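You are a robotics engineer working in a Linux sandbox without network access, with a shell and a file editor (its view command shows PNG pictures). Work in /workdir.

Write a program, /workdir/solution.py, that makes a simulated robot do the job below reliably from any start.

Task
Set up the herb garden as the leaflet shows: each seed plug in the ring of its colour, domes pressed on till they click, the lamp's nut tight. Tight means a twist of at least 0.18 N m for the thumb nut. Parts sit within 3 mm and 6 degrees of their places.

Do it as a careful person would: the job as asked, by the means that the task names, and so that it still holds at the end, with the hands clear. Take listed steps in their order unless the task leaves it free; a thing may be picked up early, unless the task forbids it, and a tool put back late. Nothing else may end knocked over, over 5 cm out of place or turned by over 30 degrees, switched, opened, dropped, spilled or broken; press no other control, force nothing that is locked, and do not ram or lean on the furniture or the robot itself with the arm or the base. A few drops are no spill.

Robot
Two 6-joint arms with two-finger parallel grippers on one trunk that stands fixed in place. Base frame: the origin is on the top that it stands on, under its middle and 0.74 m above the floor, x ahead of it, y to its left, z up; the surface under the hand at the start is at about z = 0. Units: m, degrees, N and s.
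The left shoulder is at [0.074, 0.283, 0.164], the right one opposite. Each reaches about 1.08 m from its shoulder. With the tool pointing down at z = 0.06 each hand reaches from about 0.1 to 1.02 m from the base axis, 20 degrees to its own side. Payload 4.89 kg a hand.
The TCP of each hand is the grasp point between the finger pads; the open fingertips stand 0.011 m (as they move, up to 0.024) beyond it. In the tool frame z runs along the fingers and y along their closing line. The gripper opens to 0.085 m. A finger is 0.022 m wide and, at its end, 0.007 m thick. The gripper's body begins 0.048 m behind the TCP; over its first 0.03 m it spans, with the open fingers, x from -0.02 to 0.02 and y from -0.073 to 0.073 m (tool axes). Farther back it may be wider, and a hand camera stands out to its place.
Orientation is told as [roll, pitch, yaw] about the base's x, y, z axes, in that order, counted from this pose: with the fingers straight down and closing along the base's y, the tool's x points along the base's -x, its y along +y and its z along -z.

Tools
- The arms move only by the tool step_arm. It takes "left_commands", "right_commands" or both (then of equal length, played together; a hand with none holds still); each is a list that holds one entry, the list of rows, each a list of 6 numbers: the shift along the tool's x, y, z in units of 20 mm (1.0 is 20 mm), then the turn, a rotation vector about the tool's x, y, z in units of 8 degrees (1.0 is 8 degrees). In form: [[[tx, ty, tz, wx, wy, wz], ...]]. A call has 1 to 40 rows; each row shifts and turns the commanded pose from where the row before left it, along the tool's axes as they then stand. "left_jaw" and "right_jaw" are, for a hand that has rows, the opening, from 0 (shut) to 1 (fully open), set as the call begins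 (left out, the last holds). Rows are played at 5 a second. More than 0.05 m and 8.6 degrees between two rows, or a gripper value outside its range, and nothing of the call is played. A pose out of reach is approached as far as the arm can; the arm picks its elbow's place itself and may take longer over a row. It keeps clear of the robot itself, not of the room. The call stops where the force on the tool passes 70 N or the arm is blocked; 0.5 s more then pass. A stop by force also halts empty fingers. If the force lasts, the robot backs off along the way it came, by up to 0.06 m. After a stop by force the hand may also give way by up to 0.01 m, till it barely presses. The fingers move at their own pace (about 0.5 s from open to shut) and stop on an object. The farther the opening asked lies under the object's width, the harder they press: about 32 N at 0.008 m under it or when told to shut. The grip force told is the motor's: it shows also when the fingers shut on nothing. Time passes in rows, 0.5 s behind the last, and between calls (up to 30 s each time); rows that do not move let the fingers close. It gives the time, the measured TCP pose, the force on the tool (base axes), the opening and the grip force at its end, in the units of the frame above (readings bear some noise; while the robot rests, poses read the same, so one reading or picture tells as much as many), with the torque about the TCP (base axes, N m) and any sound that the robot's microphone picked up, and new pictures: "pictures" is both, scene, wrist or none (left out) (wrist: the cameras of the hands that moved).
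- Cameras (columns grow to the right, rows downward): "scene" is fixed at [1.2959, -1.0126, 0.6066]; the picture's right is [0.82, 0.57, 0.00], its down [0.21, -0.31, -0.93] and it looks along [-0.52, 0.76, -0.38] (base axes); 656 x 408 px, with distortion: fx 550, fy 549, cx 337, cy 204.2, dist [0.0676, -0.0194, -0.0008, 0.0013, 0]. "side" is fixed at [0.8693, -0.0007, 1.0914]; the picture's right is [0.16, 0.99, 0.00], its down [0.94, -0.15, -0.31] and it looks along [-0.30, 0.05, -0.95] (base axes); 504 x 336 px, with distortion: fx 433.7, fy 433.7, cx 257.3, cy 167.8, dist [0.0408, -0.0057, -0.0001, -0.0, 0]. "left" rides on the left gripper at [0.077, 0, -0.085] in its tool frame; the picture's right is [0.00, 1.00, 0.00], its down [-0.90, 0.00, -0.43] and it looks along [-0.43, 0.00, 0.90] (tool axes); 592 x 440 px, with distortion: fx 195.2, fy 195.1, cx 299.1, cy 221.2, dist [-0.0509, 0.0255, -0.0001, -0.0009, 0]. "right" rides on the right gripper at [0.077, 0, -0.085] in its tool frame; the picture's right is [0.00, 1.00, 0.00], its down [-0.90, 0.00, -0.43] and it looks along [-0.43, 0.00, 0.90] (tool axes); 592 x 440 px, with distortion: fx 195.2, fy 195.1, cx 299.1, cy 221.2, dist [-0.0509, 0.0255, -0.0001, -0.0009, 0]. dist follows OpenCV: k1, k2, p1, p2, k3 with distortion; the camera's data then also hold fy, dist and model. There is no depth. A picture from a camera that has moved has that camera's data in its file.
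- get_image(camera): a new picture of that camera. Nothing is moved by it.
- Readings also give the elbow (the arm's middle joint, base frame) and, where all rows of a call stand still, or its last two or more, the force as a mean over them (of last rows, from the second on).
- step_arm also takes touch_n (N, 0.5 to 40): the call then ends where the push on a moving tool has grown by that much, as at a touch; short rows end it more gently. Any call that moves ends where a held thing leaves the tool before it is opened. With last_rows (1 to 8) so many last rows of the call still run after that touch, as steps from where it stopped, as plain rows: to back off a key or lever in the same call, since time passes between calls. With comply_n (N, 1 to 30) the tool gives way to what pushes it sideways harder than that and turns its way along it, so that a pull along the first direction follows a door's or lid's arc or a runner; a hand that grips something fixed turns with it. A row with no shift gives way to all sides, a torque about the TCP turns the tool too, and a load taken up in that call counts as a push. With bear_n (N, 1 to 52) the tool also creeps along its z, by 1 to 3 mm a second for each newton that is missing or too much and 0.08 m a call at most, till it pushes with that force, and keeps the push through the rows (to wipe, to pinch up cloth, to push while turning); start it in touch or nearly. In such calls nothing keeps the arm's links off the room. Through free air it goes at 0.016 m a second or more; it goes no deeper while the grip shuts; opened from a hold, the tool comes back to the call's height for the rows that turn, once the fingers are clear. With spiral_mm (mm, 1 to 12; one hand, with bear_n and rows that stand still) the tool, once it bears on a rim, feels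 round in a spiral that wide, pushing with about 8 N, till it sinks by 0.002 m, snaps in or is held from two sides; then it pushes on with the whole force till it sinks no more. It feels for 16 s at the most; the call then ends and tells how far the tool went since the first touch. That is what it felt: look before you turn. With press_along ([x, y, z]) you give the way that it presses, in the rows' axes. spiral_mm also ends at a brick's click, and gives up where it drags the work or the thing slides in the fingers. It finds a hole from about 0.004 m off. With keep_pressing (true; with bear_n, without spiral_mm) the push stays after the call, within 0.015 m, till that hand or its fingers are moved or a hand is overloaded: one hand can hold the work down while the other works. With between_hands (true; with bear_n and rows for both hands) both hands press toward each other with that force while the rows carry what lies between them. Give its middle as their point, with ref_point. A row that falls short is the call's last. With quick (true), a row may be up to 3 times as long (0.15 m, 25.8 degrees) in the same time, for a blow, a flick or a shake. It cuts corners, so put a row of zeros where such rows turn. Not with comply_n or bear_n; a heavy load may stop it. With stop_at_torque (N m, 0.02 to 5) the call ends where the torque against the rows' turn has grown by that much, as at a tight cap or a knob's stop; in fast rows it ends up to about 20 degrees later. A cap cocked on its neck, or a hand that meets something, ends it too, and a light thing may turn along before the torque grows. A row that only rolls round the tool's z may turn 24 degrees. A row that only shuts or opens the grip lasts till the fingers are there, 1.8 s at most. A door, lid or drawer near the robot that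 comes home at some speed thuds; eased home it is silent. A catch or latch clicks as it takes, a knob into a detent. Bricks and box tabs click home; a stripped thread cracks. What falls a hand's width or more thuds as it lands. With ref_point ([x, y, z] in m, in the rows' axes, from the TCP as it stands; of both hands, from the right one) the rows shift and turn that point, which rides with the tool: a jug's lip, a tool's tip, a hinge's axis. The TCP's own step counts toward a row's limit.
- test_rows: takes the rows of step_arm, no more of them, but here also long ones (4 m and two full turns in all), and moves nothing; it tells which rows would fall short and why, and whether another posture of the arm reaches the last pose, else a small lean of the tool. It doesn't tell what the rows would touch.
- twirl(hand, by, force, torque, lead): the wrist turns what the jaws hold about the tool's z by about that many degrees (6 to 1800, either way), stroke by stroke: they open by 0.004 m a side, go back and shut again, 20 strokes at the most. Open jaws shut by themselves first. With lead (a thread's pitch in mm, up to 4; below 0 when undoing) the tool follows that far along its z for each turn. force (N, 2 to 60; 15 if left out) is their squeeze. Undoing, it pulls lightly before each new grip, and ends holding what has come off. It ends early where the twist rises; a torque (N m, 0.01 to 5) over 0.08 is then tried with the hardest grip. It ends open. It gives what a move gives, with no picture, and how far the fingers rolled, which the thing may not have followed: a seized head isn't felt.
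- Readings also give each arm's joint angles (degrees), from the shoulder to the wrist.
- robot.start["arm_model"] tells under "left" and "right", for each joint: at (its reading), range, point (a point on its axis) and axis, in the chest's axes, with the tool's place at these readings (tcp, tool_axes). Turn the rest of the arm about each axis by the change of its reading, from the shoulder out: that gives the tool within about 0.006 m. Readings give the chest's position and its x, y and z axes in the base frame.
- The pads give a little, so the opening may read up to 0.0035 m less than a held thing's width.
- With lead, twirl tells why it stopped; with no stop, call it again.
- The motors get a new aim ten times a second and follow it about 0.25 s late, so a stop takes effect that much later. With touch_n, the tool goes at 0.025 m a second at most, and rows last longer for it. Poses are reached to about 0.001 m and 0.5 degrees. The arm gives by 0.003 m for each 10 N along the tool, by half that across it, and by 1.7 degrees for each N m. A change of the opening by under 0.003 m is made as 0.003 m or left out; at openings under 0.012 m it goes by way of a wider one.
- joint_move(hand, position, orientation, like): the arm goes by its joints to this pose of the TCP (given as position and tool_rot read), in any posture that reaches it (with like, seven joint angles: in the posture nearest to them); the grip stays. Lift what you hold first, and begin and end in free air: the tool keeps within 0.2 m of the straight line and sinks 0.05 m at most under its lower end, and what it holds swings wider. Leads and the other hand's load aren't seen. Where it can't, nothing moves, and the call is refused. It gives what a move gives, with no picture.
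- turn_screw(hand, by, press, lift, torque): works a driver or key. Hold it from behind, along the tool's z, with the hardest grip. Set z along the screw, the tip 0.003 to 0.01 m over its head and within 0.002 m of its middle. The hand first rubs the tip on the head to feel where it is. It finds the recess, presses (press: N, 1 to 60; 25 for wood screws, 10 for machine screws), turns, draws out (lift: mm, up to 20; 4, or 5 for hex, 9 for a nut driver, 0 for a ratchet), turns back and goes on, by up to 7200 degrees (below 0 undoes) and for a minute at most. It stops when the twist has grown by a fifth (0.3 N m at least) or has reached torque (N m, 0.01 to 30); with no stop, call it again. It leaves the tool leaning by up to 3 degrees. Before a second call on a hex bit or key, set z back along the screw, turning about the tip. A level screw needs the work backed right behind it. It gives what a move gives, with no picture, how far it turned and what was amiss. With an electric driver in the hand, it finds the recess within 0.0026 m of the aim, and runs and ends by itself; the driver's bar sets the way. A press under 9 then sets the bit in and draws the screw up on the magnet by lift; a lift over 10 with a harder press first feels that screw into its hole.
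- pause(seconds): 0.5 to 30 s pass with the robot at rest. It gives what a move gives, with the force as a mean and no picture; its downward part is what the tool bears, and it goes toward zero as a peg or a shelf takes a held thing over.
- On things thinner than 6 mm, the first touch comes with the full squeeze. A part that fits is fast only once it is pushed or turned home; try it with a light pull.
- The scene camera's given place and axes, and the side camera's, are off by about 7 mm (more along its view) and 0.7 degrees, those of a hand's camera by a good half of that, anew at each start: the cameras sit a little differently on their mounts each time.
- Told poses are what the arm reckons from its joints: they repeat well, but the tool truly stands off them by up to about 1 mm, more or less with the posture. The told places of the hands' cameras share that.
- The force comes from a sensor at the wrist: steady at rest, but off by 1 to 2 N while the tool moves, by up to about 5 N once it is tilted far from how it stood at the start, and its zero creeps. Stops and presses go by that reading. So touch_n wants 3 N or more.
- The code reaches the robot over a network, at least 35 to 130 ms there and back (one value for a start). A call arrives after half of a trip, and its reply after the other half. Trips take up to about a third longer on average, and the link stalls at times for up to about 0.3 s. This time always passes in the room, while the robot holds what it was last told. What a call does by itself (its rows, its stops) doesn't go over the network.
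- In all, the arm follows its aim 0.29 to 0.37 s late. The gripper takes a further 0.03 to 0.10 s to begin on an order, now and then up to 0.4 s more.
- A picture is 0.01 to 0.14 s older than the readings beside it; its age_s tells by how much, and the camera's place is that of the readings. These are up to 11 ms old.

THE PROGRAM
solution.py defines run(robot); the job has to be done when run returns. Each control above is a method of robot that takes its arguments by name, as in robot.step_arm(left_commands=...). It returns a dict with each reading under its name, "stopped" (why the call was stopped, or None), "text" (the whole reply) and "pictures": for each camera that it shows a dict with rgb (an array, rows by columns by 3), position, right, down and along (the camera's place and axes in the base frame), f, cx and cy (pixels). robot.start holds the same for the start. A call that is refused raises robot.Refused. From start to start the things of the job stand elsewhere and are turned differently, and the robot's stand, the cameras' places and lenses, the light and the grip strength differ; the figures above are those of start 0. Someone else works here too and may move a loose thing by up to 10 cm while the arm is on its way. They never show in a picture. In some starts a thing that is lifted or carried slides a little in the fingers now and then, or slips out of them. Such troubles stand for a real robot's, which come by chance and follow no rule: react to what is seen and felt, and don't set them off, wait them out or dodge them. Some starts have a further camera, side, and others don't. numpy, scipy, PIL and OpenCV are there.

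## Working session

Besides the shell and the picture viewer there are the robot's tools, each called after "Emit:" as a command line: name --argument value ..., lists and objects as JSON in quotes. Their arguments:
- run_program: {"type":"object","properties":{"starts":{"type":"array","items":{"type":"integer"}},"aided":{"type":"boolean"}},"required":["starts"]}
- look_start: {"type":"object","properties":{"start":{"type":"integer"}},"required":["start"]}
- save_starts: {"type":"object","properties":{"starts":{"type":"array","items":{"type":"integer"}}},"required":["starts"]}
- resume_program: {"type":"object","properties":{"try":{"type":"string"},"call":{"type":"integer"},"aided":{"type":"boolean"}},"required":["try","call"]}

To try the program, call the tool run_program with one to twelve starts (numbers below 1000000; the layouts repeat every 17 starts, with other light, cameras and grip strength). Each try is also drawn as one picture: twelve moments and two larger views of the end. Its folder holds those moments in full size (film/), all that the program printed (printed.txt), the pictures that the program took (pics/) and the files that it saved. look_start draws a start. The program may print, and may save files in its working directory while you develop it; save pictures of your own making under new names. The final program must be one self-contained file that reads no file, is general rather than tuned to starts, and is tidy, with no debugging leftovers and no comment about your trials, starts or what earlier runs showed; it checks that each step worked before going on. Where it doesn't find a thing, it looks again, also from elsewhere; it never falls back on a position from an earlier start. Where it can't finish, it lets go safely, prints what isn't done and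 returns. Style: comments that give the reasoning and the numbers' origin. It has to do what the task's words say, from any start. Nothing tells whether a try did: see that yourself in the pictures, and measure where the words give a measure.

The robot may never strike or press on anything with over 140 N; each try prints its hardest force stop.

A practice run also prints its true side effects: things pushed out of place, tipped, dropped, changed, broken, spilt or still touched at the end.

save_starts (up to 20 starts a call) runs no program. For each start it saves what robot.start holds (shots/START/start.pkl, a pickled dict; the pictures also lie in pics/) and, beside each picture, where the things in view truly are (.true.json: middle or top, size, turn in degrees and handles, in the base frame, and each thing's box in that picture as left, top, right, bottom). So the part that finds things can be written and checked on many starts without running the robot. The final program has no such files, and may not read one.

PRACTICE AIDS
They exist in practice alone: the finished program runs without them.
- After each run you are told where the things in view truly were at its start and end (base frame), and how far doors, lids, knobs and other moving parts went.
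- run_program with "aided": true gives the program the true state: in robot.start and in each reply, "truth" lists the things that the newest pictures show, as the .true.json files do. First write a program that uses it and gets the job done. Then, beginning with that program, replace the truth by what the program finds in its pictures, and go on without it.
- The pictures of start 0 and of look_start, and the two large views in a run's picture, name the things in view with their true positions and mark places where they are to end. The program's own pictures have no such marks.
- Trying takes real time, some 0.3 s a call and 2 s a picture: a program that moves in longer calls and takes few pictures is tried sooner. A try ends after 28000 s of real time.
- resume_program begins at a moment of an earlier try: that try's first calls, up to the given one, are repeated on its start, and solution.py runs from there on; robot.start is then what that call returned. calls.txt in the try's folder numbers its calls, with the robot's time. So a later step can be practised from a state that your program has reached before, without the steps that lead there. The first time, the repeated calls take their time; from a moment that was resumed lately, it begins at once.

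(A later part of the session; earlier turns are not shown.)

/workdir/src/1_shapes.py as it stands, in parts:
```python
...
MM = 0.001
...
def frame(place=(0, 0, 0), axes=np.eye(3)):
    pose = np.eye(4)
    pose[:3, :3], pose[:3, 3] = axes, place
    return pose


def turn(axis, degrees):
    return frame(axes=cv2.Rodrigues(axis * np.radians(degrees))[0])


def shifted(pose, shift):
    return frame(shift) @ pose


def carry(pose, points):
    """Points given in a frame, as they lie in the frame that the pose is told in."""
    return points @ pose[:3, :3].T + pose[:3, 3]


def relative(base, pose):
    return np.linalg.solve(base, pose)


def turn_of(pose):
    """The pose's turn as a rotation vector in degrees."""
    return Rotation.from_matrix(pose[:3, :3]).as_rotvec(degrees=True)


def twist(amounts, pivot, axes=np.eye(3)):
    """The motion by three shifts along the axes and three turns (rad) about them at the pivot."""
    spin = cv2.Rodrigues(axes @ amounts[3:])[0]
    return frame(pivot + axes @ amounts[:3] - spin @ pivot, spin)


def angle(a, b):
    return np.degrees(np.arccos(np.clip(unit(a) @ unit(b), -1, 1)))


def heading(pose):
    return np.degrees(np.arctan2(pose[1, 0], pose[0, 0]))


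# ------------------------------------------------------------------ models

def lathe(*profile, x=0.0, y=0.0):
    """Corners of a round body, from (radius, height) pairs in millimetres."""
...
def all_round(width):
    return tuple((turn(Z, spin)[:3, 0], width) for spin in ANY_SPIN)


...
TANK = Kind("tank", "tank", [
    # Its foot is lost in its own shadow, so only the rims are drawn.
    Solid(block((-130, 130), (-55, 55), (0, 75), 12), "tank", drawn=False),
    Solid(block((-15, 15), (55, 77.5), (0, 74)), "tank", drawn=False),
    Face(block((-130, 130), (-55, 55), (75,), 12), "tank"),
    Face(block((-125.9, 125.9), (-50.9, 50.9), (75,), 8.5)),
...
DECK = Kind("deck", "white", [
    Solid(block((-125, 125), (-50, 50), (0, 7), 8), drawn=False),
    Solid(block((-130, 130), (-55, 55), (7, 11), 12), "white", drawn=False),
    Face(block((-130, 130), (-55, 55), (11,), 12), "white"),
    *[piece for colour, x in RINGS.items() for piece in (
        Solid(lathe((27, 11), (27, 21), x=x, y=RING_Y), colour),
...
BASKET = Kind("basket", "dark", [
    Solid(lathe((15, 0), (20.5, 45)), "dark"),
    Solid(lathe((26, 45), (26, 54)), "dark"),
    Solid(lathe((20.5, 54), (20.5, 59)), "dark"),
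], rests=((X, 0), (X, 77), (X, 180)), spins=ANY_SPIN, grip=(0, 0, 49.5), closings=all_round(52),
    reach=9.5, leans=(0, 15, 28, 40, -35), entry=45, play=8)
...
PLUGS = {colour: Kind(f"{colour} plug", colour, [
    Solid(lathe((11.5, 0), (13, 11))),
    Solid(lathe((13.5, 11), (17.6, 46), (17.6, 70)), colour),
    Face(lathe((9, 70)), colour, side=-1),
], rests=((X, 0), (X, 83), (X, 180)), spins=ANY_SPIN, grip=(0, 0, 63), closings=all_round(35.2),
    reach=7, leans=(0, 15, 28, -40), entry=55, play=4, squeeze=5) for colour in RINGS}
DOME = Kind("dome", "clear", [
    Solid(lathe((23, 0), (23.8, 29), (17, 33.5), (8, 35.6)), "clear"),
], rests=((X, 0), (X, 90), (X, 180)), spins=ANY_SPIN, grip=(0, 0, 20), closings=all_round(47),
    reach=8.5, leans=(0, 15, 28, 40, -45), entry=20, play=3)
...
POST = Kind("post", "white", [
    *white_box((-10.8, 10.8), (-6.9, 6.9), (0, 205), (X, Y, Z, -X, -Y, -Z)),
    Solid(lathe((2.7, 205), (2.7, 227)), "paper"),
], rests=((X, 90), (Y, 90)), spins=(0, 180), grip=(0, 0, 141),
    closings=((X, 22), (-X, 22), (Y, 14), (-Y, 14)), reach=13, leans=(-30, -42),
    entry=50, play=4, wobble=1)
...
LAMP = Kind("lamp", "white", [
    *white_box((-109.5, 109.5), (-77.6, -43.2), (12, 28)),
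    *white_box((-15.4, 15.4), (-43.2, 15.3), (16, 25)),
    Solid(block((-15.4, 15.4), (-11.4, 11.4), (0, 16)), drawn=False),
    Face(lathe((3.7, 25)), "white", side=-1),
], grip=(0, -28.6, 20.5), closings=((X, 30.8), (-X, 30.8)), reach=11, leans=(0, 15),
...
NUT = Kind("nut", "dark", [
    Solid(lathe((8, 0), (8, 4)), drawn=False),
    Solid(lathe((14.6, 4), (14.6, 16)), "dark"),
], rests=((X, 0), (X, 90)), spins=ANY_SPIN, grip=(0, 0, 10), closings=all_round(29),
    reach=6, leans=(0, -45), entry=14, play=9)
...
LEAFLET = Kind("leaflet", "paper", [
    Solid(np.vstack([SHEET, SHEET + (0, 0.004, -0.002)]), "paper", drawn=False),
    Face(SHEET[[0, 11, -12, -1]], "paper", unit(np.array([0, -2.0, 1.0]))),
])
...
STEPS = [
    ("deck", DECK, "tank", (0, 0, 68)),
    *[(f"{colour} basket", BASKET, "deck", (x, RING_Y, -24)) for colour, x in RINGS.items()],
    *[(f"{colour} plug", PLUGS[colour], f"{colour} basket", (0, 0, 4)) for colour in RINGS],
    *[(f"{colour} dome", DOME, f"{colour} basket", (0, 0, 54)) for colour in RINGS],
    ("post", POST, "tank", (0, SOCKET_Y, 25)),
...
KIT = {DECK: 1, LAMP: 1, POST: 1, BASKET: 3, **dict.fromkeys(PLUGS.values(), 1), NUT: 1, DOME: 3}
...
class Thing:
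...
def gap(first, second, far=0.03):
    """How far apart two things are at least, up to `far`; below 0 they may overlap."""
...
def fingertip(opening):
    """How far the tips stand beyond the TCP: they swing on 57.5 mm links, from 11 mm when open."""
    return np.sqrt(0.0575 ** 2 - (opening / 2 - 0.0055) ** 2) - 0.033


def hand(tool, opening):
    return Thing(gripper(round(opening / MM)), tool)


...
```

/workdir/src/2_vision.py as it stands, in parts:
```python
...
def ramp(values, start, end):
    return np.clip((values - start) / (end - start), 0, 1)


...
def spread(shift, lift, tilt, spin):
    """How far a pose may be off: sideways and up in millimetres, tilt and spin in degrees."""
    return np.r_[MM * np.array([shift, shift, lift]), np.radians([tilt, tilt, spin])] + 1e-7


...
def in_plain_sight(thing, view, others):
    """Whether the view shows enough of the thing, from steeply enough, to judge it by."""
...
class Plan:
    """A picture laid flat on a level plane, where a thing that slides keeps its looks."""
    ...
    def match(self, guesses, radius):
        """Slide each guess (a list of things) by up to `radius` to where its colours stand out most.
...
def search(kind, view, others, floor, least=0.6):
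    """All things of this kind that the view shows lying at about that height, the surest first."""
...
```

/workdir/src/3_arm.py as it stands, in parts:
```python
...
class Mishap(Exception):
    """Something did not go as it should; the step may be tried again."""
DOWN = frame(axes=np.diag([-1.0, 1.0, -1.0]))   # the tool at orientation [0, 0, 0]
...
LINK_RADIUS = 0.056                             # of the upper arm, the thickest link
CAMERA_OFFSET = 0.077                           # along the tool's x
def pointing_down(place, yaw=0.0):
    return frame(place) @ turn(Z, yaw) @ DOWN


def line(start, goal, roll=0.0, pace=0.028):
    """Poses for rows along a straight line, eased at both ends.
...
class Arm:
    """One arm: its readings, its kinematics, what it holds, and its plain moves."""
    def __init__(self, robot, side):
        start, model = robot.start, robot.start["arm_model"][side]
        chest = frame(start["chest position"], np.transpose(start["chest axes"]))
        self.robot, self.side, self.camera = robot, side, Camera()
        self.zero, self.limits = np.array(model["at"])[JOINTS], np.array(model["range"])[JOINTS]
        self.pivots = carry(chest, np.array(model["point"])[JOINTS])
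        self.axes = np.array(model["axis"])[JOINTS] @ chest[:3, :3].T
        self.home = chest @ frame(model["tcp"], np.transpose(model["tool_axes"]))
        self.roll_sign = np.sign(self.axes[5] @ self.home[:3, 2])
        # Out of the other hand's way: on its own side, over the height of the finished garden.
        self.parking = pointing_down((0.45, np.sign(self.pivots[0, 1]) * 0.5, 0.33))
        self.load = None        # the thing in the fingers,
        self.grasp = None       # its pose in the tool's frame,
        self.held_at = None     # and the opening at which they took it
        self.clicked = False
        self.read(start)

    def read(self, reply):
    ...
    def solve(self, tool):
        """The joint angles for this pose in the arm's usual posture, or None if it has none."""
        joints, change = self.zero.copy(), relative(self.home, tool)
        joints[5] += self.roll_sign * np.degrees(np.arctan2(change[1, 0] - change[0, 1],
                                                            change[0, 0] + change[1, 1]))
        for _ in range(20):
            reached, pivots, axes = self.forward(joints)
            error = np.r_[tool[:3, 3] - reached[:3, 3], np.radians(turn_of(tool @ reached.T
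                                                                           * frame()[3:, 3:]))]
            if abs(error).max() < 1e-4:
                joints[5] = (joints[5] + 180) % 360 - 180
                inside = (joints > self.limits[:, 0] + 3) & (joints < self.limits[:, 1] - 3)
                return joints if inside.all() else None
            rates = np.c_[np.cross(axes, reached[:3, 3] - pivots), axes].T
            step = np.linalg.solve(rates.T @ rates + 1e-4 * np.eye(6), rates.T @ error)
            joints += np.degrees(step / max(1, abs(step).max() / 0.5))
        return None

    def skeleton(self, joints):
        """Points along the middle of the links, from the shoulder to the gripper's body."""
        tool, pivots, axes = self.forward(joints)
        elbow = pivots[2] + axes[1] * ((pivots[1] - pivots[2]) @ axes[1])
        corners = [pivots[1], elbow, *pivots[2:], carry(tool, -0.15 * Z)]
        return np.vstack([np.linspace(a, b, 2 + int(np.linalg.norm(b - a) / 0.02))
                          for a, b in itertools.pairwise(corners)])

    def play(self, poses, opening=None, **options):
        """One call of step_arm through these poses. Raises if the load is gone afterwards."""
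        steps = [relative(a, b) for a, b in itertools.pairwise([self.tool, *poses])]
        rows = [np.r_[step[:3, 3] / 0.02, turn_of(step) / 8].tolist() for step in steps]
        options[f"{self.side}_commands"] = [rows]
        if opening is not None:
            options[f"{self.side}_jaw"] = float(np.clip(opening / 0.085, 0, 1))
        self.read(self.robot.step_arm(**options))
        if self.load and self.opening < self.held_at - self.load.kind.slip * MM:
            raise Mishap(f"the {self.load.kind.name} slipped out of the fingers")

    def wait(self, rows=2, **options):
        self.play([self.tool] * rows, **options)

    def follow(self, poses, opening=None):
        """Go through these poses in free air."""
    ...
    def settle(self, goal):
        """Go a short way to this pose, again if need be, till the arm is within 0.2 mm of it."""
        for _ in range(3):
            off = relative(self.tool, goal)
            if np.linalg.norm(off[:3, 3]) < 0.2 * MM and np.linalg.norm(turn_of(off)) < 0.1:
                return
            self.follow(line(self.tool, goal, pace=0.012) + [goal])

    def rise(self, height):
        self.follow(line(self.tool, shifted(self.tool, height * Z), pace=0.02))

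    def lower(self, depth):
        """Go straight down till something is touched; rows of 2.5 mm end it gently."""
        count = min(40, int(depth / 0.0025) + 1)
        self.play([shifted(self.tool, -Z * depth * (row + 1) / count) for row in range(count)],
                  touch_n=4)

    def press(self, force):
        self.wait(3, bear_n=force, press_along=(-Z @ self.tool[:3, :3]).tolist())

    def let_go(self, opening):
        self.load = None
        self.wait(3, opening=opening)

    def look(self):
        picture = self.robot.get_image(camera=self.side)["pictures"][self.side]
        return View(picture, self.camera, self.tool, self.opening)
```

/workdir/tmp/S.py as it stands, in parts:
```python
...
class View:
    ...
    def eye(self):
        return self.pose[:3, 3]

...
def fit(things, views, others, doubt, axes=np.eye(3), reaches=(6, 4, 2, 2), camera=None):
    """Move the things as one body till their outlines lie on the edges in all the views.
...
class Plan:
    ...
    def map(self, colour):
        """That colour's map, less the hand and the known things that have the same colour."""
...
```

```bash
cd /workdir && python3 - <<'E'
p='src/3_arm.py'; s=open(p).read()
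s=s.replace('''            error = np.r_[tool[:3, 3] - reached[:3, 3], np.radians(turn_of(tool @ reached.T
                                                                           * frame()[3:, 3:]))]
''','''            error = np.r_[tool[:3, 3] - reached[:3, 3],
                          np.radians(turn_of(tool @ np.linalg.inv(reached)))]
''')
s=s.replace('''        self.load = None        # the thing in the fingers,
        self.grasp = None       # its pose in the tool's frame,
        self.held_at = None     # and the opening at which they took it
''','''        self.load = None        # the thing in the fingers
        self.grasp = None       # its pose in the tool's frame
        self.asked = 0.085      # the opening that the jaws were last told
''')
s=s.replace('''            options[f"{self.side}_jaw"] = float(np.clip(opening / 0.085, 0, 1))
''','''            self.asked = float(np.clip(opening, 0, 0.085))
            options[f"{self.side}_jaw"] = self.asked / 0.085
''')
s=s.replace('''        if self.load and self.opening < self.held_at - self.load.kind.slip * MM:
            raise Mishap(f"the {self.load.kind.name} slipped out of the fingers")
''','''        if self.load and self.empty:
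            raise Mishap(f"the {self.load.kind.name} is not in the fingers")

    @property
    def empty(self):
        return self.opening < self.asked + 2 * MM
''')
open(p,'w').write(s)
p='src/1_shapes.py'; s=open(p).read()
s=s.replace("closings=all_round(47),","closings=all_round(48),")
open(p,'w').write(s)
E
cat > src/4_plan.py <<'E'


# ---------------------------------------------------------------- planning

TRAY = 5 * MM       # the floor of the trays, over the table
SPARE = 20 * MM     # the jaws open this much wider than a part


@dataclass
class Grasp:
    arm: Arm
    hold: np.ndarray    # the tool's pose in the part's frame
    width: float


def holds(part):
    """The ways to take this part as it lies: the tool's pose in its frame, and the width."""
    kind = part.kind
    for lean, (way, width) in itertools.product(kind.leans, kind.closings):
        axes = np.c_[np.cross(way, -Z), way, -Z] @ turn(Y, lean)[:3, :3]
        # A leaning fingertip, 22 mm wide, reaches lowest with its corner.
        slant = np.radians(abs(lean))
        beyond = MM * (kind.reach - 11 * np.sin(slant)) / np.cos(slant) - fingertip(width * MM)
        tool = part.pose @ frame(MM * np.array(kind.grip) + beyond * axes[:, 2], axes)
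        short = min(part.foot, TRAY) + 1.5 * MM - hand(tool, width * MM).foot
        if angle(tool[:3, 2], -Z) < 66 and abs(tool[2, 1]) < 0.12 and short < 10 * MM:
            yield relative(part.pose, shifted(tool, max(short, 0) * Z)), width * MM


class Room:
    """What stands in one arm's way: these things, and the other arm where it parks."""

    def __init__(self, arm, other, things):
        self.arm, self.things, self.costs = arm, things, {}
        self.points = np.vstack([np.full(3, 9.0), *(thing.points for thing in things)])
        self.other = other.skeleton(other.solve(other.parking))

    def for_links(self, joints):
        links = self.arm.skeleton(joints)
        return min(cdist(links, self.points).min(),
                   cdist(links, self.other).min() - 2 * LINK_RADIUS) - LINK_RADIUS

    def cost(self, tool, opening):
        """How little this pose of the hand is to be liked; infinite if it can't be had.

        One unit is 30 degrees of lean, or a thing 7 mm from the hand.
        """
        key = (*(tool.ravel() * 2000).round(), opening)
        if key not in self.costs:
            self.costs[key] = np.inf
            joints = self.arm.solve(tool)
            if joints is not None and (links := self.for_links(joints)) > 5 * MM:
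                gaps = np.array([gap(hand(tool, opening), thing, 0.015) for thing in self.things])
                if (gaps > 1.5 * MM).all():
                    self.costs[key] = (angle(tool[:3, 2], -Z) / 30 + abs(joints[5]) / 400
                                       + 2 * ramp(gaps, 0.015, 0).sum() + 3 * ramp(links, 0.03, 0))
        return self.costs[key]

    def best_seat(self, kind, hold, seat, opening, coming_from):
        """Of the turns about z in which the part fits its seat, the best: (cost, turn)."""
        wrist, options = self.arm.solve(coming_from)[5], [(np.inf, 0)]
        for spin in kind.spins:
            tool = shifted(seat, kind.play * MM * Z) @ turn(Z, spin) @ hold
            cost = self.cost(tool, opening)
            if np.isfinite(cost):
                # From the tank's back the camera sees socket and stud; from the front it doesn't.
                blind = 0 if kind.round else 1 - tool[:3, 0] @ seat[:3, 1]
                options.append((cost + blind + abs(self.arm.solve(tool)[5] - wrist) / 400, spin))
        return min(options)

    def best_grasp(self, part, seat):
        """The best way for this arm to take the part so that it can also set it: (cost, grasp)."""
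        options = [(self.cost(part.pose @ hold, width + SPARE), hold, width)
                   for hold, width in holds(part)]
        least, best = np.inf, None
        for cost, hold, width in sorted(options, key=lambda option: option[0]):
            if cost >= least:
                break
            cost += self.best_seat(part.kind, hold, seat, width + SPARE, part.pose @ hold)[0]
            if cost < least:
                least, best = cost, Grasp(self.arm, hold, width)
        # Other things being equal, the part goes to the arm on its side.
        return least + 4 * abs(part.middle[1] - self.arm.pivots[0, 1]), best

    def is_free(self, tool, opening):
        """Whether the arm can pass through this pose with room to spare.

        Hand and load stay above 9 cm, which clears any part that stands where none is known.
        """
        arm, joints = self.arm, self.arm.solve(tool)
        movers = [hand(tool, opening)] + ([Thing(arm.load.kind, tool @ arm.grasp)] if arm.load else [])
        return (joints is not None and min(mover.foot for mover in movers) > 0.09
                and self.for_links(joints) > 0.012
                and all(gap(a, b) > 0.016 for a in movers for b in self.things))

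    def above(self, tool, opening):
        """The lowest free pose at or over this one."""
        for lift in np.arange(0, 0.4, 0.01):
            if self.is_free(shifted(tool, lift * Z), opening):
                return shifted(tool, lift * Z)
        raise Mishap(f"the {self.arm.side} arm can't get there")

    def route(self, goal, opening):
        """Rows to the goal: up, across at the lowest height that is free, and down."""
        arm = self.arm
        for height in max(arm.tool[2, 3], goal[2, 3]) + np.arange(0, 0.4, 0.015):
            start, end = (shifted(pose, (height - pose[2, 3]) * Z) for pose in (arm.tool, goal))
            first, last = arm.solve(start), arm.solve(end)
            if first is None or last is None:
                continue
            across = line(start, end, arm.roll_sign * (last[5] - first[5]))
            if all(self.is_free(pose, opening) for pose in (end, start, *across)):
                up = line(arm.tool, start) if height > arm.tool[2, 3] else []
                return up + across + (line(end, goal) if height > goal[2, 3] else []) + [goal]
        raise Mishap(f"the {arm.side} arm finds no free way")
E
cat > src/5_task.py <<'E'


# -------------------------------------------------------------------- task

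# Places for the TCP from which the table before the robot is searched, the likeliest first.
SPOTS = [(0.60, -0.22), (0.55, -0.34), (0.62, -0.44), (0.62, 0.20), (0.56, 0.28), (0.64, 0.36)]
MORE_SPOTS = [(x, y) for x in (0.42, 0.55, 0.68) for y in np.arange(-0.6, 0.61, 0.15)]

# Where a part lands on a rim, it is tried again this far aside (mm): the fits leave 0.8 mm.
ASIDE = [(0, 0), (0, 0), (0.9, 0), (-0.9, 0), (0, 0.9), (0, -0.9),
         (1.4, 1.4), (-1.4, 1.4), (-1.4, -1.4), (1.4, -1.4)]

NEEDED_TWIST = 0.18     # N m, from the task


def camera_over(tool):
    """The tool set back so that the camera looks down on the place where the fingers were."""
    if tool[2, 0] < -0.2:       # leaning with the camera lowermost, it can't look straight down
        return tool
    return shifted(tool, -CAMERA_OFFSET * tool[:3, 0] * (1, 1, 0))


class Gardener:
    """Knows where everything is, and does the leaflet's steps."""

    def __init__(self, robot):
        self.robot = robot
        self.right, self.left = Arm(robot, "right"), Arm(robot, "left")
        self.fixed = []     # the leaflet, which is only to be kept clear of
        self.loose = []     # the parts that lie about or are in a hand
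        self.built = {}     # the tank and what is on it, by the names in STEPS
        self.last_seen = None

    def others(self, *these):
        return [thing for thing in (*self.fixed, *self.loose, *self.built.values())
                if thing not in these]

    def partner(self, arm):
        return self.left if arm is self.right else self.right

    def room(self, arm, *without):
        return Room(arm, self.partner(arm), self.others(arm.load, *without))

    # ---- getting about

    def park(self, arm):
        if np.linalg.norm(arm.tool - arm.parking) > 0.05:
            arm.follow(self.room(arm).route(arm.parking, arm.opening))

    def travel(self, arm, goal, opening=None):
        self.park(self.partner(arm))
        arm.follow(self.room(arm).route(goal, opening or arm.opening), opening)

    def look_from(self, arm, tool, opening=None):
        """A picture from this pose, or from as little over it as is free."""
        self.travel(arm, self.room(arm).above(tool, opening or arm.opening), opening)
        return arm.look()

    # ---- finding things

    def find_leaflet(self):
        """It stands between robot and parts, where the upper arm could lean on it."""
        for y in (-0.15, -0.35, 0.1):
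            # Across the picture the camera sees widest, so that way is tipped toward the robot.
            tool = frame((0.5, y, 0.36)) @ turn(Y, 35) @ pointing_down((0, 0, 0), 90)
            view = self.look_from(self.right, tool)
            for _, leaflet in search(LEAFLET, view, [], 0)[:1]:
                self.fixed = [leaflet]
                return view
        return None

    def calibrate(self, arm):
        """Find how the camera sits, from four views of the tank, which stands level on the table.

        The turns of the wrist tell the camera's place, the shifts along the tank its turn.
        """
        tank, views = self.built["tank"], []
        arm.camera.mount = np.eye(4)
        for yaw, along, height in ((80, 0.05, 0.27), (20, -0.05, 0.18),
                                   (-40, 0.05, 0.18), (-100, -0.05, 0.27)):
            views.append(self.look_from(arm, pointing_down(carry(tank.pose, (along, 0, height)), yaw)))
            if fit([tank], views, self.others(tank), spread(15, 0, 0, 3), (12, 7, 4, 2, 2),
                   camera=arm.camera) < 0.5:
                raise Mishap("the tank is not where it was seen")

    def find_tank(self):
        for spot in sorted(MORE_SPOTS, key=lambda spot: np.hypot(spot[0] - 0.56, spot[1])):
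            try:
                self.built.clear()
                arm = self.right if spot[1] < 0.2 else self.left
                view = self.look_from(arm, pointing_down((*spot, 0.3), 80))
                for _, self.built["tank"] in search(TANK, view, self.others(), 0)[:1]:
                    self.built["tank"].pose = upright(self.built["tank"].pose, 0)
                    self.calibrate(self.right)
                    self.calibrate(self.left)
                    return
            except Mishap as trouble:
                print(f"Looking again: {trouble}.")
        raise Mishap("the tank was not found")

    def missing(self):
        return [kind for kind, count in KIT.items()
                if sum(thing.kind is kind for thing in self.others()) < count]

    def forget_moved(self, view):
        """Strike off the loose parts that this view should show and doesn't; return them."""
        gone = [thing for thing in self.loose if in_plain_sight(thing, view, self.others(thing))
                and fit([replace(thing)], [view], self.others(thing), spread(3, 2, 1, 3)) < 0.4]
        self.loose = [thing for thing in self.loose if thing not in gone]
        return gone

    def take_stock(self, views):
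        """Add the missing parts that the last view shows and an earlier one bears out."""
        view = views[-1]
        self.forget_moved(view)
        for kind in self.missing():
            for _, thing in search(kind, view, self.others(), TRAY):
                showing = [v for v in views if in_plain_sight(thing, v, self.others())][-2:]
                if (len(showing) == 2 and kind in self.missing()
                        and fit([thing], showing, self.others(), spread(5, 4, 1, 3)) > 0.5
                        and all(gap(thing, other) > -4 * MM for other in self.others())):
                    self.loose.append(thing)

    def survey(self, spots, done):
        """Look down from one spot after another till done() holds."""
        views = []
        for spot in spots:
            if done():
                return
            arm = self.left if spot[1] > 0 else self.right
            try:
                views.append(self.look_from(arm, pointing_down((*spot, 0.22)), 0.085))
                self.take_stock(views)
            except Mishap as trouble:
                print(f"Looking from elsewhere: {trouble}.")

    def look_around(self, place):
        """Search for what is missing round this place: things are moved by 10 cm at most."""
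        spots = [place[:2] + (0.05 + x, y) for x, y in ((0, -0.04), (0, 0.04), (-0.08, 0.1),
                                                        (-0.08, -0.1), (0.08, -0.1), (0.08, 0.1))]
        self.survey(spots, lambda: not self.missing())

    def find(self, kind):
        """The loose parts of this kind; the whole table is searched if none is known."""
        def known():
            return [thing for thing in self.loose if thing.kind is kind]

        near = self.right.tool[:2, 3] if self.last_seen is None else self.last_seen[:2]
        self.survey(sorted(MORE_SPOTS, key=lambda spot: np.linalg.norm(spot - near)), known)
        if not known():
            raise Mishap(f"no {kind.name} was found")
        return known()

    def follow_garden(self, views):
        """Fit the tank, with all that is on it, to these views; False if it isn't there."""
        garden = list(self.built.values())
        trial = [replace(thing) for thing in garden]
        if fit(trial, views, self.others(*garden), spread(3, 0, 0, 1)) < 0.4:
            return False
        for thing, fitted in zip(garden, trial):
            thing.pose = fitted.pose
        return True

    def find_garden(self, arm):
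        """The tank has been moved: find it again from above, within 12 cm and 30 degrees."""
        garden = list(self.built.values())
        middle = garden[0].middle
        for yaw in (0, 80, -80):
            view = self.look_from(arm, camera_over(pointing_down((*middle[:2], 0.3), yaw)))
            turns = [twist(np.r_[0, 0, 0, np.radians(spin) * Z], middle) for spin in range(-30, 31, 6)]
            guesses = [[Thing(thing.kind, motion @ thing.pose) for thing in garden] for motion in turns]
            matches = Plan(view, garden[0].top, []).match(guesses, 0.12)
            (_, shift), guess = max(zip(matches, guesses), key=lambda pair: pair[0][0])
            for thing in guess:
                thing.pose = shifted(thing.pose, shift)
            if fit(guess, [view], self.others(*garden), spread(15, 0, 0, 6), (10, 6, 4, 2, 2)) > 0.5:
                for thing, fitted in zip(garden, guess):
                    thing.pose = fitted.pose
                return
        raise Mishap("the tank is not to be seen")

    # ---- handling parts

    def seat(self, support, offset, views=()):
        """The pose of a part in its seat; with views, the support is measured in them first."""
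        measured = replace(support)
        if views:
            fit([measured], views, self.others(support), spread(2, 0, support.kind.wobble, 1), (3, 2, 2))
        place = carry(measured.pose, MM * np.array(offset))
        return frame(place) @ turn(Z, heading(self.built["tank"].pose))

    def pick(self, kind, seat):
        """Take up a part of this kind in a way in which it can be set into the seat."""
        options = [(*self.room(arm, part).best_grasp(part, seat), part)
                   for part in self.find(kind) for arm in (self.right, self.left)]
        cost, grasp, part = min(options, key=lambda option: option[0])
        if np.isinf(cost):
            raise Mishap(f"the {kind.name} can't be taken as it lies")
        arm, opening, views = grasp.arm, grasp.width + SPARE, []
        self.last_seen = part.middle

        def over(clearance):
            tool = part.pose @ grasp.hold
            return shifted(tool, (part.top + clearance - hand(tool, opening).foot) * Z)

        # One picture from over the part and one from the last moment, since it may get moved.
        for close in (False, True):
            if close:
                self.travel(arm, over(8 * MM))
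                views.append(arm.look())
            else:
                views.append(self.look_from(arm, camera_over(over(0.06)), opening))
            for moved in self.forget_moved(views[-1]):
                self.look_around(moved.middle)
                raise Mishap(f"the {moved.kind.name} was not where it had been seen")
            tilt = 0.3 if part.tilt < 10 else 2
            if fit([part], views, self.others(part), spread(3, 2, tilt, 2)) < 0.3:
                self.loose.remove(part)
                self.look_around(part.middle)
                raise Mishap(f"the {kind.name} does not look as it should")

        arm.settle(over(8 * MM))
        height = (part.pose @ grasp.hold)[2, 3]
        arm.lower(arm.tool[2, 3] - height)
        if arm.tool[2, 3] > height + 3 * MM:
            raise Mishap(f"the fingers met something on the way to the {kind.name}")
        arm.wait(4, opening=grasp.width - kind.squeeze * MM)
        if arm.empty or abs(arm.opening - grasp.width) > 4 * MM:
            raise Mishap(f"the fingers did not close on the {kind.name}")
        # The pads have drawn the part to their middle and turned it flat to them.
        held = relative(arm.tool, part.pose)
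        grip = carry(held, MM * np.array(kind.grip))
        way = held[:3, :3] @ grasp.hold[:3, 1]
        arm.load, arm.grasp = part, twist(np.r_[-grip[1] * Y, np.cross(way, Y)], grip) @ held
        return arm

    def measure_load(self, arm, view):
        """See how the part sits in the fingers: it may have slid down or swung between the pads."""
        part = arm.load
        about = arm.tool @ frame(carry(arm.grasp, MM * np.array(part.kind.grip)))
        trials = []
        for shift, swing, reaches in ((0.5, 0.5, (3, 2, 2)), (3, 8, (14, 9, 5, 3, 2))):
            trial = replace(part)
            doubt = np.r_[MM * np.array([shift, 0.2, 2 * shift]), np.radians([0.4, swing, 0.4])]
            trials.append((fit([trial], [view], self.others(part), doubt, reaches, about), trial))
        (steady, kept), (sure, slid) = trials
        part.pose = slid.pose if sure > steady + 0.15 else kept.pose
        arm.grasp = relative(arm.tool, part.pose)

    def place(self, arm, support, offset):
        """Set the held part into its seat, and end with it there, still in the fingers."""
        part, kind = arm.load, arm.load.kind
        seat = self.seat(support, offset)
        cost, spin = self.room(arm).best_seat(kind, np.linalg.inv(arm.grasp), seat,
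                                              arm.opening + SPARE, arm.tool)
        if np.isinf(cost):
            raise Mishap(f"the {kind.name} can't be set as it is held")

        def over(height, aside=(0, 0)):
            place = frame(MM * np.array([*aside, height]))
            return seat @ place @ turn(Z, spin) @ np.linalg.inv(arm.grasp)

        first = self.look_from(arm, camera_over(over(kind.entry + 25)))
        self.measure_load(arm, first)
        if not self.follow_garden([first]):
            self.find_garden(arm)
            seat = self.seat(support, offset)
            first = self.look_from(arm, camera_over(over(kind.entry + 25)))
        seat = self.seat(support, offset, [first])
        self.travel(arm, over(kind.entry + 6))
        for aside in ASIDE:
            view = arm.look()
            self.measure_load(arm, view)
            if not self.follow_garden([view]):
                raise Mishap("the tank is not where it was")
            seat = self.seat(support, offset, [first, view])
            arm.settle(over(kind.entry + 6, aside))
            arm.lower(MM * (kind.entry + 9))
            if part.pose[2, 3] > seat[2, 3] + kind.play * MM:
                arm.press(6)    # under the 7 N that move the tank; enough to slip off a bevel
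            if part.pose[2, 3] < seat[2, 3] + kind.play * MM:
                return seat @ turn(Z, spin)
            arm.rise(seat[2, 3] + MM * (kind.entry + 6) - part.pose[2, 3])
        raise Mishap(f"the {kind.name} does not go in")

    def click(self, arm):
        """Press harder and harder till the dome clicks, which takes 5 to 45 N."""
        for force in (12, 22, 32, 42, 52):
            if not arm.clicked:
                arm.press(force)
        return arm.clicked

    def press_dome(self, arm, dome):
        if self.click(arm):
            return
        # It has slid in the fingers: press on its top with the fingertips shut instead.
        arm.let_go(arm.opening + SPARE)
        arm.rise(0.04)
        arm.wait(4, opening=0)
        arm.lower(0.04)
        if not self.click(arm):
            raise Mishap("the dome did not click")

    def tighten(self, arm):
        """Run the nut down its six turns of 1 mm, to a twist well over the one asked for."""
        arm.press(4)
        arm.load = None
        for _ in range(5):
            arm.read(self.robot.twirl(hand=arm.side, by=1800, force=15, lead=1.0,
                                      torque=1.4 * NEEDED_TWIST))
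            if arm.stopped:
                break
        if "twist" not in (arm.stopped or ""):
            raise Mishap("the nut did not come tight")

    def sits(self, arm, part):
        """Whether the pictures show this part in its seat; if so, it gets the measured pose."""
        tool = frame((*part.middle[:2], part.top + 0.05)) @ pointing_down((0, 0, 0), heading(
            arm.tool @ DOWN))
        for pose in (tool, camera_over(tool)):
            view, seen = self.look_from(arm, pose), replace(part)
            sure = fit([seen], [view], self.others(part), spread(1.5, 1, part.kind.wobble, 1))
            if sure > 0.4 and np.linalg.norm(seen.pose[:3, 3] - part.pose[:3, 3]) < 3 * MM:
                part.pose = seen.pose
                return True
        return False

    def free_hands(self):
        """After a mishap: set down what is held where it came from, open, and look for what fell."""
        for arm in (self.right, self.left):
            part = arm.load
            if part and not arm.empty:
                self.travel(arm, self.room(arm).above(self.taken_from @ np.linalg.inv(arm.grasp),
                                                      arm.opening))
                arm.follow(line(arm.tool, shifted(self.taken_from, 0.015 * Z) @ np.linalg.inv(arm.grasp)))
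                arm.lower(0.025)
                arm.let_go(arm.opening + SPARE)
            elif part:
                arm.let_go(0.085)
                self.loose.remove(part)
                self.last_seen = part.middle
                self.look_around(part.middle)

    def mount(self, name, kind, support, offset):
        arm = self.pick(kind, self.seat(support, offset))
        part, arm.clicked = arm.load, False
        self.taken_from = part.pose
        seat = self.place(arm, support, offset)
        if kind is DOME:
            self.press_dome(arm, part)
        if kind is NUT:
            self.tighten(arm)
        else:
            arm.let_go(arm.opening + SPARE)
        part.pose = seat
        if not self.sits(arm, part):
            self.loose.remove(part)
            raise Mishap(f"the {name} is not to be seen in its seat")
        self.loose.remove(part)
        self.built[name] = part

    def build(self):
        view = self.find_leaflet()
        self.find_tank()
        if view:    # taken before the camera was calibrated
            fit(self.fixed, [view], [], spread(10, 1, 0, 2))
        self.survey(SPOTS, lambda: not self.missing())
        for name, kind, support, offset in STEPS:
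            for _ in range(6):
                try:
                    self.mount(name, kind, self.built[support], offset)
                    print(f"Done: {name}.")
                    break
                except Mishap as trouble:
                    print(f"The {name} has to be tried again: {trouble}.")
                    self.free_hands()
            else:
                raise Mishap(f"the {name} could not be fitted")


def run(robot):
    gardener = Gardener(robot)
    try:
        gardener.build()
    except (Mishap, robot.Refused) as trouble:
        left = [name for name, *_ in STEPS if name not in gardener.built]
        print(f"Stopped: {trouble}. Not done: {', '.join(left)}.")
    for arm in (gardener.right, gardener.left):
        gardener.park(arm)
E
python3 - <<'E'
p='/workdir/src/1_shapes.py'; s=open(p).read()
s=s.replace('''    return np.degrees(np.arctan2(pose[1, 0], pose[0, 0]))
''','''    return np.degrees(np.arctan2(pose[1, 0], pose[0, 0]))


def upright(pose, height):
    return frame((*pose[:2, 3], height)) @ turn(Z, heading(pose))
''')
open(p,'w').write(s)
E
cat > dev/p1.py <<'E'
from t0 import *
names={'herb tank':TANK,'planting deck':DECK,'lamp post':POST,'grow lamp':LAMP,'net basket':BASKET,'basil seed plug':PLUGS['green'],'chive seed plug':PLUGS['purple'],'catnip seed plug':PLUGS['orange'],'clear dome':DOME,'thumb nut':NUT}
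leaf=np.load('../tmp/leaf2.npy')
def world(s):
    T=[]
    for t in json.load(open(f'/workdir/shots/{s}/pics/000_side.true.json'))['things']:
        k=names.get(t['name'])
        if not k: continue
        th=Thing(k,turn(Z,t['yaw']) if k is not POST else turn(Z,t['yaw']+90)@turn(X,90))
        if k is POST and th.pose[1,2]<0: th.pose=turn(Z,180)@th.pose
        th.pose[:3,3]=np.r_[np.array(t['centre'][:2])-th.middle[:2],t['foot_top_z'][0]-th.foot]; T.append(th)
    x,y,a=leaf[s]; T.append(Thing(LEAFLET,frame((x,y,0))@turn(Z,a)@frame((0,-.074,0))))
    return T
if __name__=='__main__':
  for s in map(int,sys.argv[1].split(',')):
    robot=types.SimpleNamespace(start=pickle.load(open(f'../shots/{s}/start.pkl','rb')))
    g=Gardener(robot); W=world(s); g.fixed=[W[-1]]; g.built={'tank':[t for t in W if t.kind is TANK][0]}; g.loose=[t for t in W[:-1] if t.kind is not TANK]
    out=[]; t0=time.time()
    for name,kind,sup,off in STEPS:
        seat=g.seat(g.built[sup],off)
        P=[t for t in g.loose if t.kind is kind]
        if not P: out.append(name+' MISSING'); g.built[name]=Thing(kind,seat); continue
        cost,gr,part=min([(*g.room(arm,p).best_grasp(p,seat),p) for p in P for arm in(g.right,g.left)],key=lambda o:o[0])
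        if gr is None: out.append(name+' NONE')
        else:
            room=g.room(gr.arm,part); tool=part.pose@gr.hold; c2,spin=room.best_seat(kind,gr.hold,seat,gr.width+SPARE,tool); t2=seat@turn(Z,spin)@gr.hold; j1,j2=gr.arm.solve(tool),gr.arm.solve(t2)
            out.append('%s:%s c%.1f tilt%d j6 %d>%d L%d/%d'%(name[-5:],gr.arm.side[0],cost,angle(tool[:3,2],-Z),j1[5],j2[5],room.for_links(j1)*1000,room.for_links(j2)*1000)+('' if kind.round else ' cam%d'%angle(t2[:3,0]*(1,1,0),seat[:3,1])))
        part.pose=seat; g.loose.remove(part); g.built[name]=part
    print(s,'tank yaw %d'%heading(g.built['tank'].pose),'%.1fs'%(time.time()-t0),' | '.join(out))
E
cd dev && python3 p1.py 0,1,2,3,4,5,6,7,8,9,10,11,12,13,14,15,16
```

```text
0 tank yaw 7 37.0s deck:r c1.3 tilt0 j6 -4>106 L56/105 cam0 | asket:r c0.9 tilt0 j6 0>3 L37/104 | asket:r c1.2 tilt0 j6 -3>1 L58/99 | asket:r c1.6 tilt0 j6 -7>0 L75/78 |  plug:l c1.4 tilt0 j6 -5>3 L103/111 |  plug:l c2.0 tilt0 j6 -37>-31 L103/107 |  plug:l c1.6 tilt0 j6 0>-6 L135/107 |  dome:r c0.6 tilt0 j6 -3>3 L33/99 |  dome:r c0.9 tilt0 j6 6>1 L46/98 |  dome:r c1.4 tilt0 j6 2>0 L17/83 | post NONE | lamp:l c0.7 tilt0 j6 -3>-48 L145/83 cam0 | b nut:l c0.2 tilt0 j6 -12>-20 L141/100
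1 tank yaw 166 30.8s deck:r c0.6 tilt0 j6 -12>-40 L71/112 cam15 | asket:r c0.9 tilt0 j6 -6>0 L69/86 | asket:r c1.2 tilt0 j6 -1>4 L67/99 | asket:r c1.2 tilt0 j6 4>9 L80/99 |  plug:l c2.4 tilt0 j6 6>5 L26/25 |  plug:l c2.4 tilt0 j6 -26>-21 L29/60 |  plug:l c2.0 tilt0 j6 -2>-3 L29/92 |  dome:r c0.2 tilt0 j6 -3>0 L61/91 |  dome:r c0.5 tilt0 j6 2>4 L64/98 |  dome:r c0.6 tilt0 j6 5>9 L64/98 | post NONE | lamp:l c1.5 tilt0 j6 13>115 L62/71 cam0 | b nut:l c1.8 tilt0 j6 0>-32 L18/69
2 tank yaw -33 39.6s deck:r c1.2 tilt0 j6 -21>146 L64/113 cam0 | asket:r c0.9 tilt0 j6 -1>5 L64/104 | asket:r c1.2 tilt0 j6 1>11 L66/99 | asket:r c1.2 tilt0 j6 -3>4 L72/91 |  plug:l c2.0 tilt0 j6 2>8 L27/105 |  plug:l c2.3 tilt0 j6 -28>-22 L41/79 |  plug:l c2.0 tilt0 j6 -5>-8 L35/49 |  dome:r c0.2 tilt0 j6 1>5 L61/100 |  dome:r c0.5 tilt0 j6 6>11 L68/98 |  dome:r c0.6 tilt0 j6 -3>4 L60/96 | post NONE | lamp:l c1.3 tilt0 j6 8>-85 L65/83 cam0 | b nut:l c2.7 tilt0 j6 -49>-57 L10/87
3 tank yaw 90 20.1s deck:l c7.0 tilt22 j6 148>123 L40/117 cam90 | asket:l c5.5 tilt15 j6 123>114 L34/99 | asket:l c6.9 tilt35 j6 9>-6 L27/84 | orange basket NONE |  plug:l c1.7 tilt0 j6 3>-1 L103/111 |  plug:l c2.3 tilt0 j6 -28>-6 L103/107 |  plug:l c1.9 tilt0 j6 -5>3 L147/107 |  dome:l c7.3 tilt28 j6 -161>-50 L22/46 | purple dome NONE | orange dome NONE | post NONE | lamp:l c1.1 tilt0 j6 9>40 L156/83 cam0 | b nut:l c0.5 tilt0 j6 11>12 L151/100
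4 tank yaw -158 31.4s deck:r c0.8 tilt0 j6 3>-77 L86/119 cam15 | asket:r c0.9 tilt0 j6 6>-1 L82/104 | asket:r c1.2 tilt0 j6 -4>-2 L69/99 | asket:r c1.2 tilt0 j6 1>-2 L95/91 |  plug:l c1.6 tilt0 j6 0>-5 L65/56 |  plug:l c2.2 tilt0 j6 -31>-30 L65/80 |  plug:l c1.9 tilt0 j6 6>5 L65/104 |  dome:r c0.2 tilt0 j6 -7>-1 L64/99 |  dome:r c0.5 tilt0 j6 1>-2 L70/98 |  dome:r c0.5 tilt0 j6 -1>-2 L59/98 | post NONE | lamp:l c1.5 tilt0 j6 5>150 L88/82 cam0 | b nut:l c0.4 tilt0 j6 -6>1 L62/68
5 tank yaw 7 26.8s deck:r c3.3 tilt0 j6 -25>99 L6/71 cam0 | asket:r c1.6 tilt0 j6 -8>-4 L25/94 | asket:r c3.5 tilt35 j6 69>28 L29/51 | orange basket NONE |  plug:l c1.6 tilt0 j6 2>7 L103/111 |  plug:l c2.2 tilt0 j6 -29>-27 L103/107 |  plug:l c1.9 tilt0 j6 -6>-1 L143/107 |  dome:r c3.4 tilt15 j6 -106>-101 L16/97 |  dome:r c5.9 tilt40 j6 -108>-43 L5/70 | orange dome NONE | post:l c4.2 tilt60 j6 2>-51 L90/154 cam0 | lamp:l c1.1 tilt0 j6 8>-44 L177/83 cam0 | b nut:l c0.5 tilt0 j6 -4>-16 L168/100
6 tank yaw -152 35.1s deck:r c1.6 tilt0 j6 1>-78 L23/60 cam15 | asket:r c1.7 tilt0 j6 0>-2 L26/37 | asket:r c1.8 tilt0 j6 -6>-3 L22/61 | asket:r c2.0 tilt0 j6 4>-3 L20/82 |  plug:l c1.5 tilt0 j6 0>-3 L46/59 |  plug:l c2.1 tilt0 j6 -31>-27 L50/82 |  plug:l c1.8 tilt0 j6 -8>-5 L49/104 |  dome:r c0.9 tilt0 j6 -3>-2 L23/41 |  dome:r c1.8 tilt0 j6 5>-3 L15/66 |  dome:r c2.3 tilt0 j6 0>-3 L13/87 | post NONE | lamp:l c1.5 tilt0 j6 4>154 L72/83 cam0 | b nut:l c0.3 tilt0 j6 7>5 L41/76
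7 tank yaw 16 35.9s deck:r c1.7 tilt0 j6 -12>93 L22/60 cam0 | asket:r c1.4 tilt0 j6 1>4 L29/85 | asket:r c2.2 tilt0 j6 5>3 L17/61 | asket:r c2.8 tilt0 j6 -5>3 L13/36 |  plug:l c1.8 tilt0 j6 1>-2 L71/108 |  plug:l c2.4 tilt0 j6 -30>-22 L73/81 |  plug:l c2.1 tilt0 j6 8>2 L74/51 |  dome:r c2.2 tilt0 j6 -2>4 L12/89 |  dome:r c2.4 tilt0 j6 7>3 L7/66 |  dome:r c2.5 tilt0 j6 1>3 L10/40 | post NONE | lamp:l c1.2 tilt0 j6 6>-39 L105/83 cam0 | b nut:l c0.6 tilt0 j6 -4>-11 L62/100
8 tank yaw -172 31.1s deck:r c0.7 tilt0 j6 2>-63 L48/68 cam15 | asket:r c0.9 tilt0 j6 -9>-4 L46/45 | asket:r c1.2 tilt0 j6 -5>-3 L53/69 | asket:r c1.2 tilt0 j6 1>-1 L47/92 |  plug:l c1.7 tilt0 j6 8>10 L78/72 |  plug:l c2.3 tilt0 j6 -23>-15 L79/107 |  plug:l c1.9 tilt0 j6 0>4 L80/107 |  dome:r c0.2 tilt0 j6 -8>-4 L46/49 |  dome:r c0.5 tilt0 j6 1>-3 L40/73 |  dome:r c0.5 tilt0 j6 -2>-1 L53/97 | post:l c8.1 tilt48 j6 6>-44 L8/99 cam179 | lamp:l c1.6 tilt0 j6 16>136 L72/83 cam0 | b nut:l c0.5 tilt0 j6 -12>-12 L63/100
9 tank yaw 158 33.6s deck:r c1.0 tilt0 j6 -1>-40 L85/110 cam0 | asket:r c0.9 tilt0 j6 3>0 L77/87 | asket:r c1.2 tilt0 j6 -1>4 L80/99 | asket:r c1.6 tilt0 j6 9>11 L86/99 |  plug:l c1.5 tilt0 j6 -7>-5 L36/72 |  plug:l c2.1 tilt0 j6 5>-3 L55/102 |  plug:l c1.7 tilt0 j6 0>-2 L46/107 |  dome:r c0.2 tilt0 j6 4>0 L74/92 |  dome:r c0.5 tilt0 j6 0>4 L70/98 |  dome:r c0.9 tilt0 j6 8>11 L68/98 | post NONE | lamp:l c1.1 tilt0 j6 -6>103 L69/83 cam0 | b nut:l c1.6 tilt0 j6 -29>-43 L18/100
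10 tank yaw -12 27.8s deck:r c2.0 tilt0 j6 -13>117 L20/67 cam0 | asket:r c1.2 tilt0 j6 0>1 L30/94 | asket:r c2.8 tilt0 j6 4>-2 L11/68 | asket:r c5.4 tilt35 j6 67>9 L13/57 |  plug:l c1.8 tilt0 j6 1>0 L103/111 |  plug:l c2.3 tilt0 j6 -30>-2 L103/90 |  plug:l c2.0 tilt0 j6 -6>-5 L113/53 |  dome:r c2.9 tilt0 j6 0>1 L6/99 |  dome:r c4.7 tilt28 j6 -102>-1 L9/36 | orange dome NONE | post NONE | lamp:l c1.2 tilt0 j6 7>-64 L130/83 cam0 | b nut:l c0.7 tilt0 j6 -19>-37 L116/100
11 tank yaw -154 28.8s deck:r c0.9 tilt0 j6 -2>-83 L29/85 cam15 | asket:r c1.2 tilt0 j6 -3>-6 L41/63 | asket:r c1.7 tilt0 j6 1>7 L21/86 | asket:r c4.4 tilt15 j6 -107>-20 L13/86 |  plug:l c1.6 tilt0 j6 9>0 L100/71 |  plug:l c2.1 tilt0 j6 -23>-10 L93/86 |  plug:l c1.8 tilt0 j6 0>-4 L97/102 |  dome:r c1.7 tilt0 j6 -2>-6 L17/68 |  dome:r c3.3 tilt15 j6 -111>-33 L13/82 |  dome:r c6.2 tilt45 j6 -86>-76 L7/50 | post:l c5.6 tilt48 j6 6>-23 L92/99 cam179 | lamp:l c1.6 tilt0 j6 18>155 L112/83 cam0 | b nut:l c0.4 tilt0 j6 2>6 L102/68
12 tank yaw 12 21.1s deck:l c4.1 tilt0 j6 55>-38 L28/98 cam0 | asket:l c3.7 tilt0 j6 0>-2 L28/104 | asket:r c6.0 tilt35 j6 68>29 L7/57 | asket:l c8.8 tilt35 j6 7>1 L8/73 |  plug:l c1.5 tilt0 j6 6>-2 L92/111 |  plug:l c2.2 tilt0 j6 -24>-8 L90/103 |  plug:l c1.8 tilt0 j6 0>1 L91/79 |  dome:l c5.8 tilt28 j6 -167>-13 L29/72 | purple dome NONE | orange dome NONE | post:l c4.1 tilt60 j6 3>-48 L83/127 cam0 | lamp:l c1.1 tilt0 j6 15>-40 L110/83 cam0 | b nut:l c0.4 tilt0 j6 0>-12 L92/100
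13 tank yaw -36 36.9s deck:r c3.4 tilt0 j6 -17>151 L9/50 cam0 | asket:r c2.4 tilt0 j6 -1>9 L19/73 | asket:r c3.1 tilt0 j6 4>16 L9/50 | asket:r c3.3 tilt0 j6 1>9 L7/28 |  plug:l c1.4 tilt0 j6 0>0 L43/93 |  plug:l c2.0 tilt0 j6 -30>-30 L47/67 |  plug:l c1.7 tilt0 j6 -7>0 L44/36 |  dome:r c2.1 tilt0 j6 -6>-5 L11/77 |  dome:r c3.7 tilt15 j6 56>27 L9/35 |  dome:r c4.1 tilt15 j6 -99>-73 L10/38 | post:l c4.3 tilt60 j6 1>-109 L37/47 cam0 | lamp:l c1.1 tilt0 j6 5>-93 L59/78 cam0 | b nut:l c0.4 tilt0 j6 37>54 L45/75
14 tank yaw -47 30.7s deck:r c1.6 tilt0 j6 -3>164 L31/42 cam0 | asket:r c1.0 tilt0 j6 1>-8 L29/58 | asket:r c1.7 tilt0 j6 11>29 L26/43 | asket:r c1.7 tilt0 j6 22>22 L30/29 |  plug:l c1.4 tilt0 j6 -4>-4 L50/111 |  plug:l c2.0 tilt0 j6 -35>-16 L59/90 |  plug:l c1.6 tilt0 j6 2>0 L55/60 |  dome:r c0.3 tilt0 j6 3>6 L28/63 |  dome:r c1.4 tilt0 j6 27>29 L22/48 |  dome:r c2.1 tilt0 j6 6>22 L18/33 | post:l c5.4 tilt48 j6 0>-133 L20/35 cam0 | lamp:l c1.1 tilt0 j6 -1>-109 L76/83 cam0 | b nut:l c0.3 tilt0 j6 18>38 L42/92
15 tank yaw 88 36.7s deck:r c0.9 tilt0 j6 -10>30 L50/88 cam0 | asket:r c1.2 tilt0 j6 -8>-6 L38/88 | asket:r c1.6 tilt0 j6 -13>-14 L57/89 | asket:r c2.2 tilt0 j6 -3>-8 L16/84 |  plug:l c1.3 tilt0 j6 34>4 L103/111 |  plug:l c1.9 tilt0 j6 3>-1 L103/107 |  plug:l c1.5 tilt0 j6 -3>-8 L144/107 |  dome:r c1.0 tilt0 j6 1>-6 L29/93 |  dome:r c2.1 tilt0 j6 -7>-14 L15/94 |  dome:r c3.8 tilt15 j6 -115>-62 L10/88 | post NONE | lamp:l c0.6 tilt0 j6 -10>30 L149/83 cam0 | b nut:l c0.0 tilt0 j6 -2>1 L151/100
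16 tank yaw 8 31.1s deck:r c1.0 tilt0 j6 -18>105 L51/104 cam0 | asket:r c0.9 tilt0 j6 0>2 L45/104 | asket:r c1.1 tilt0 j6 4>0 L31/99 | asket:r c1.3 tilt0 j6 -3>-1 L64/77 |  plug:l c1.6 tilt0 j6 0>3 L71/111 |  plug:l c2.2 tilt0 j6 -31>-31 L72/86 |  plug:l c1.8 tilt0 j6 -8>-5 L71/58 |  dome:r c0.3 tilt0 j6 2>2 L29/100 |  dome:r c0.6 tilt0 j6 -2>0 L40/98 |  dome:r c1.1 tilt0 j6 -6>-1 L23/81 | post NONE | lamp:l c1.0 tilt0 j6 4>-48 L91/83 cam0 | b nut:l c0.4 tilt0 j6 -7>-20 L68/100
```

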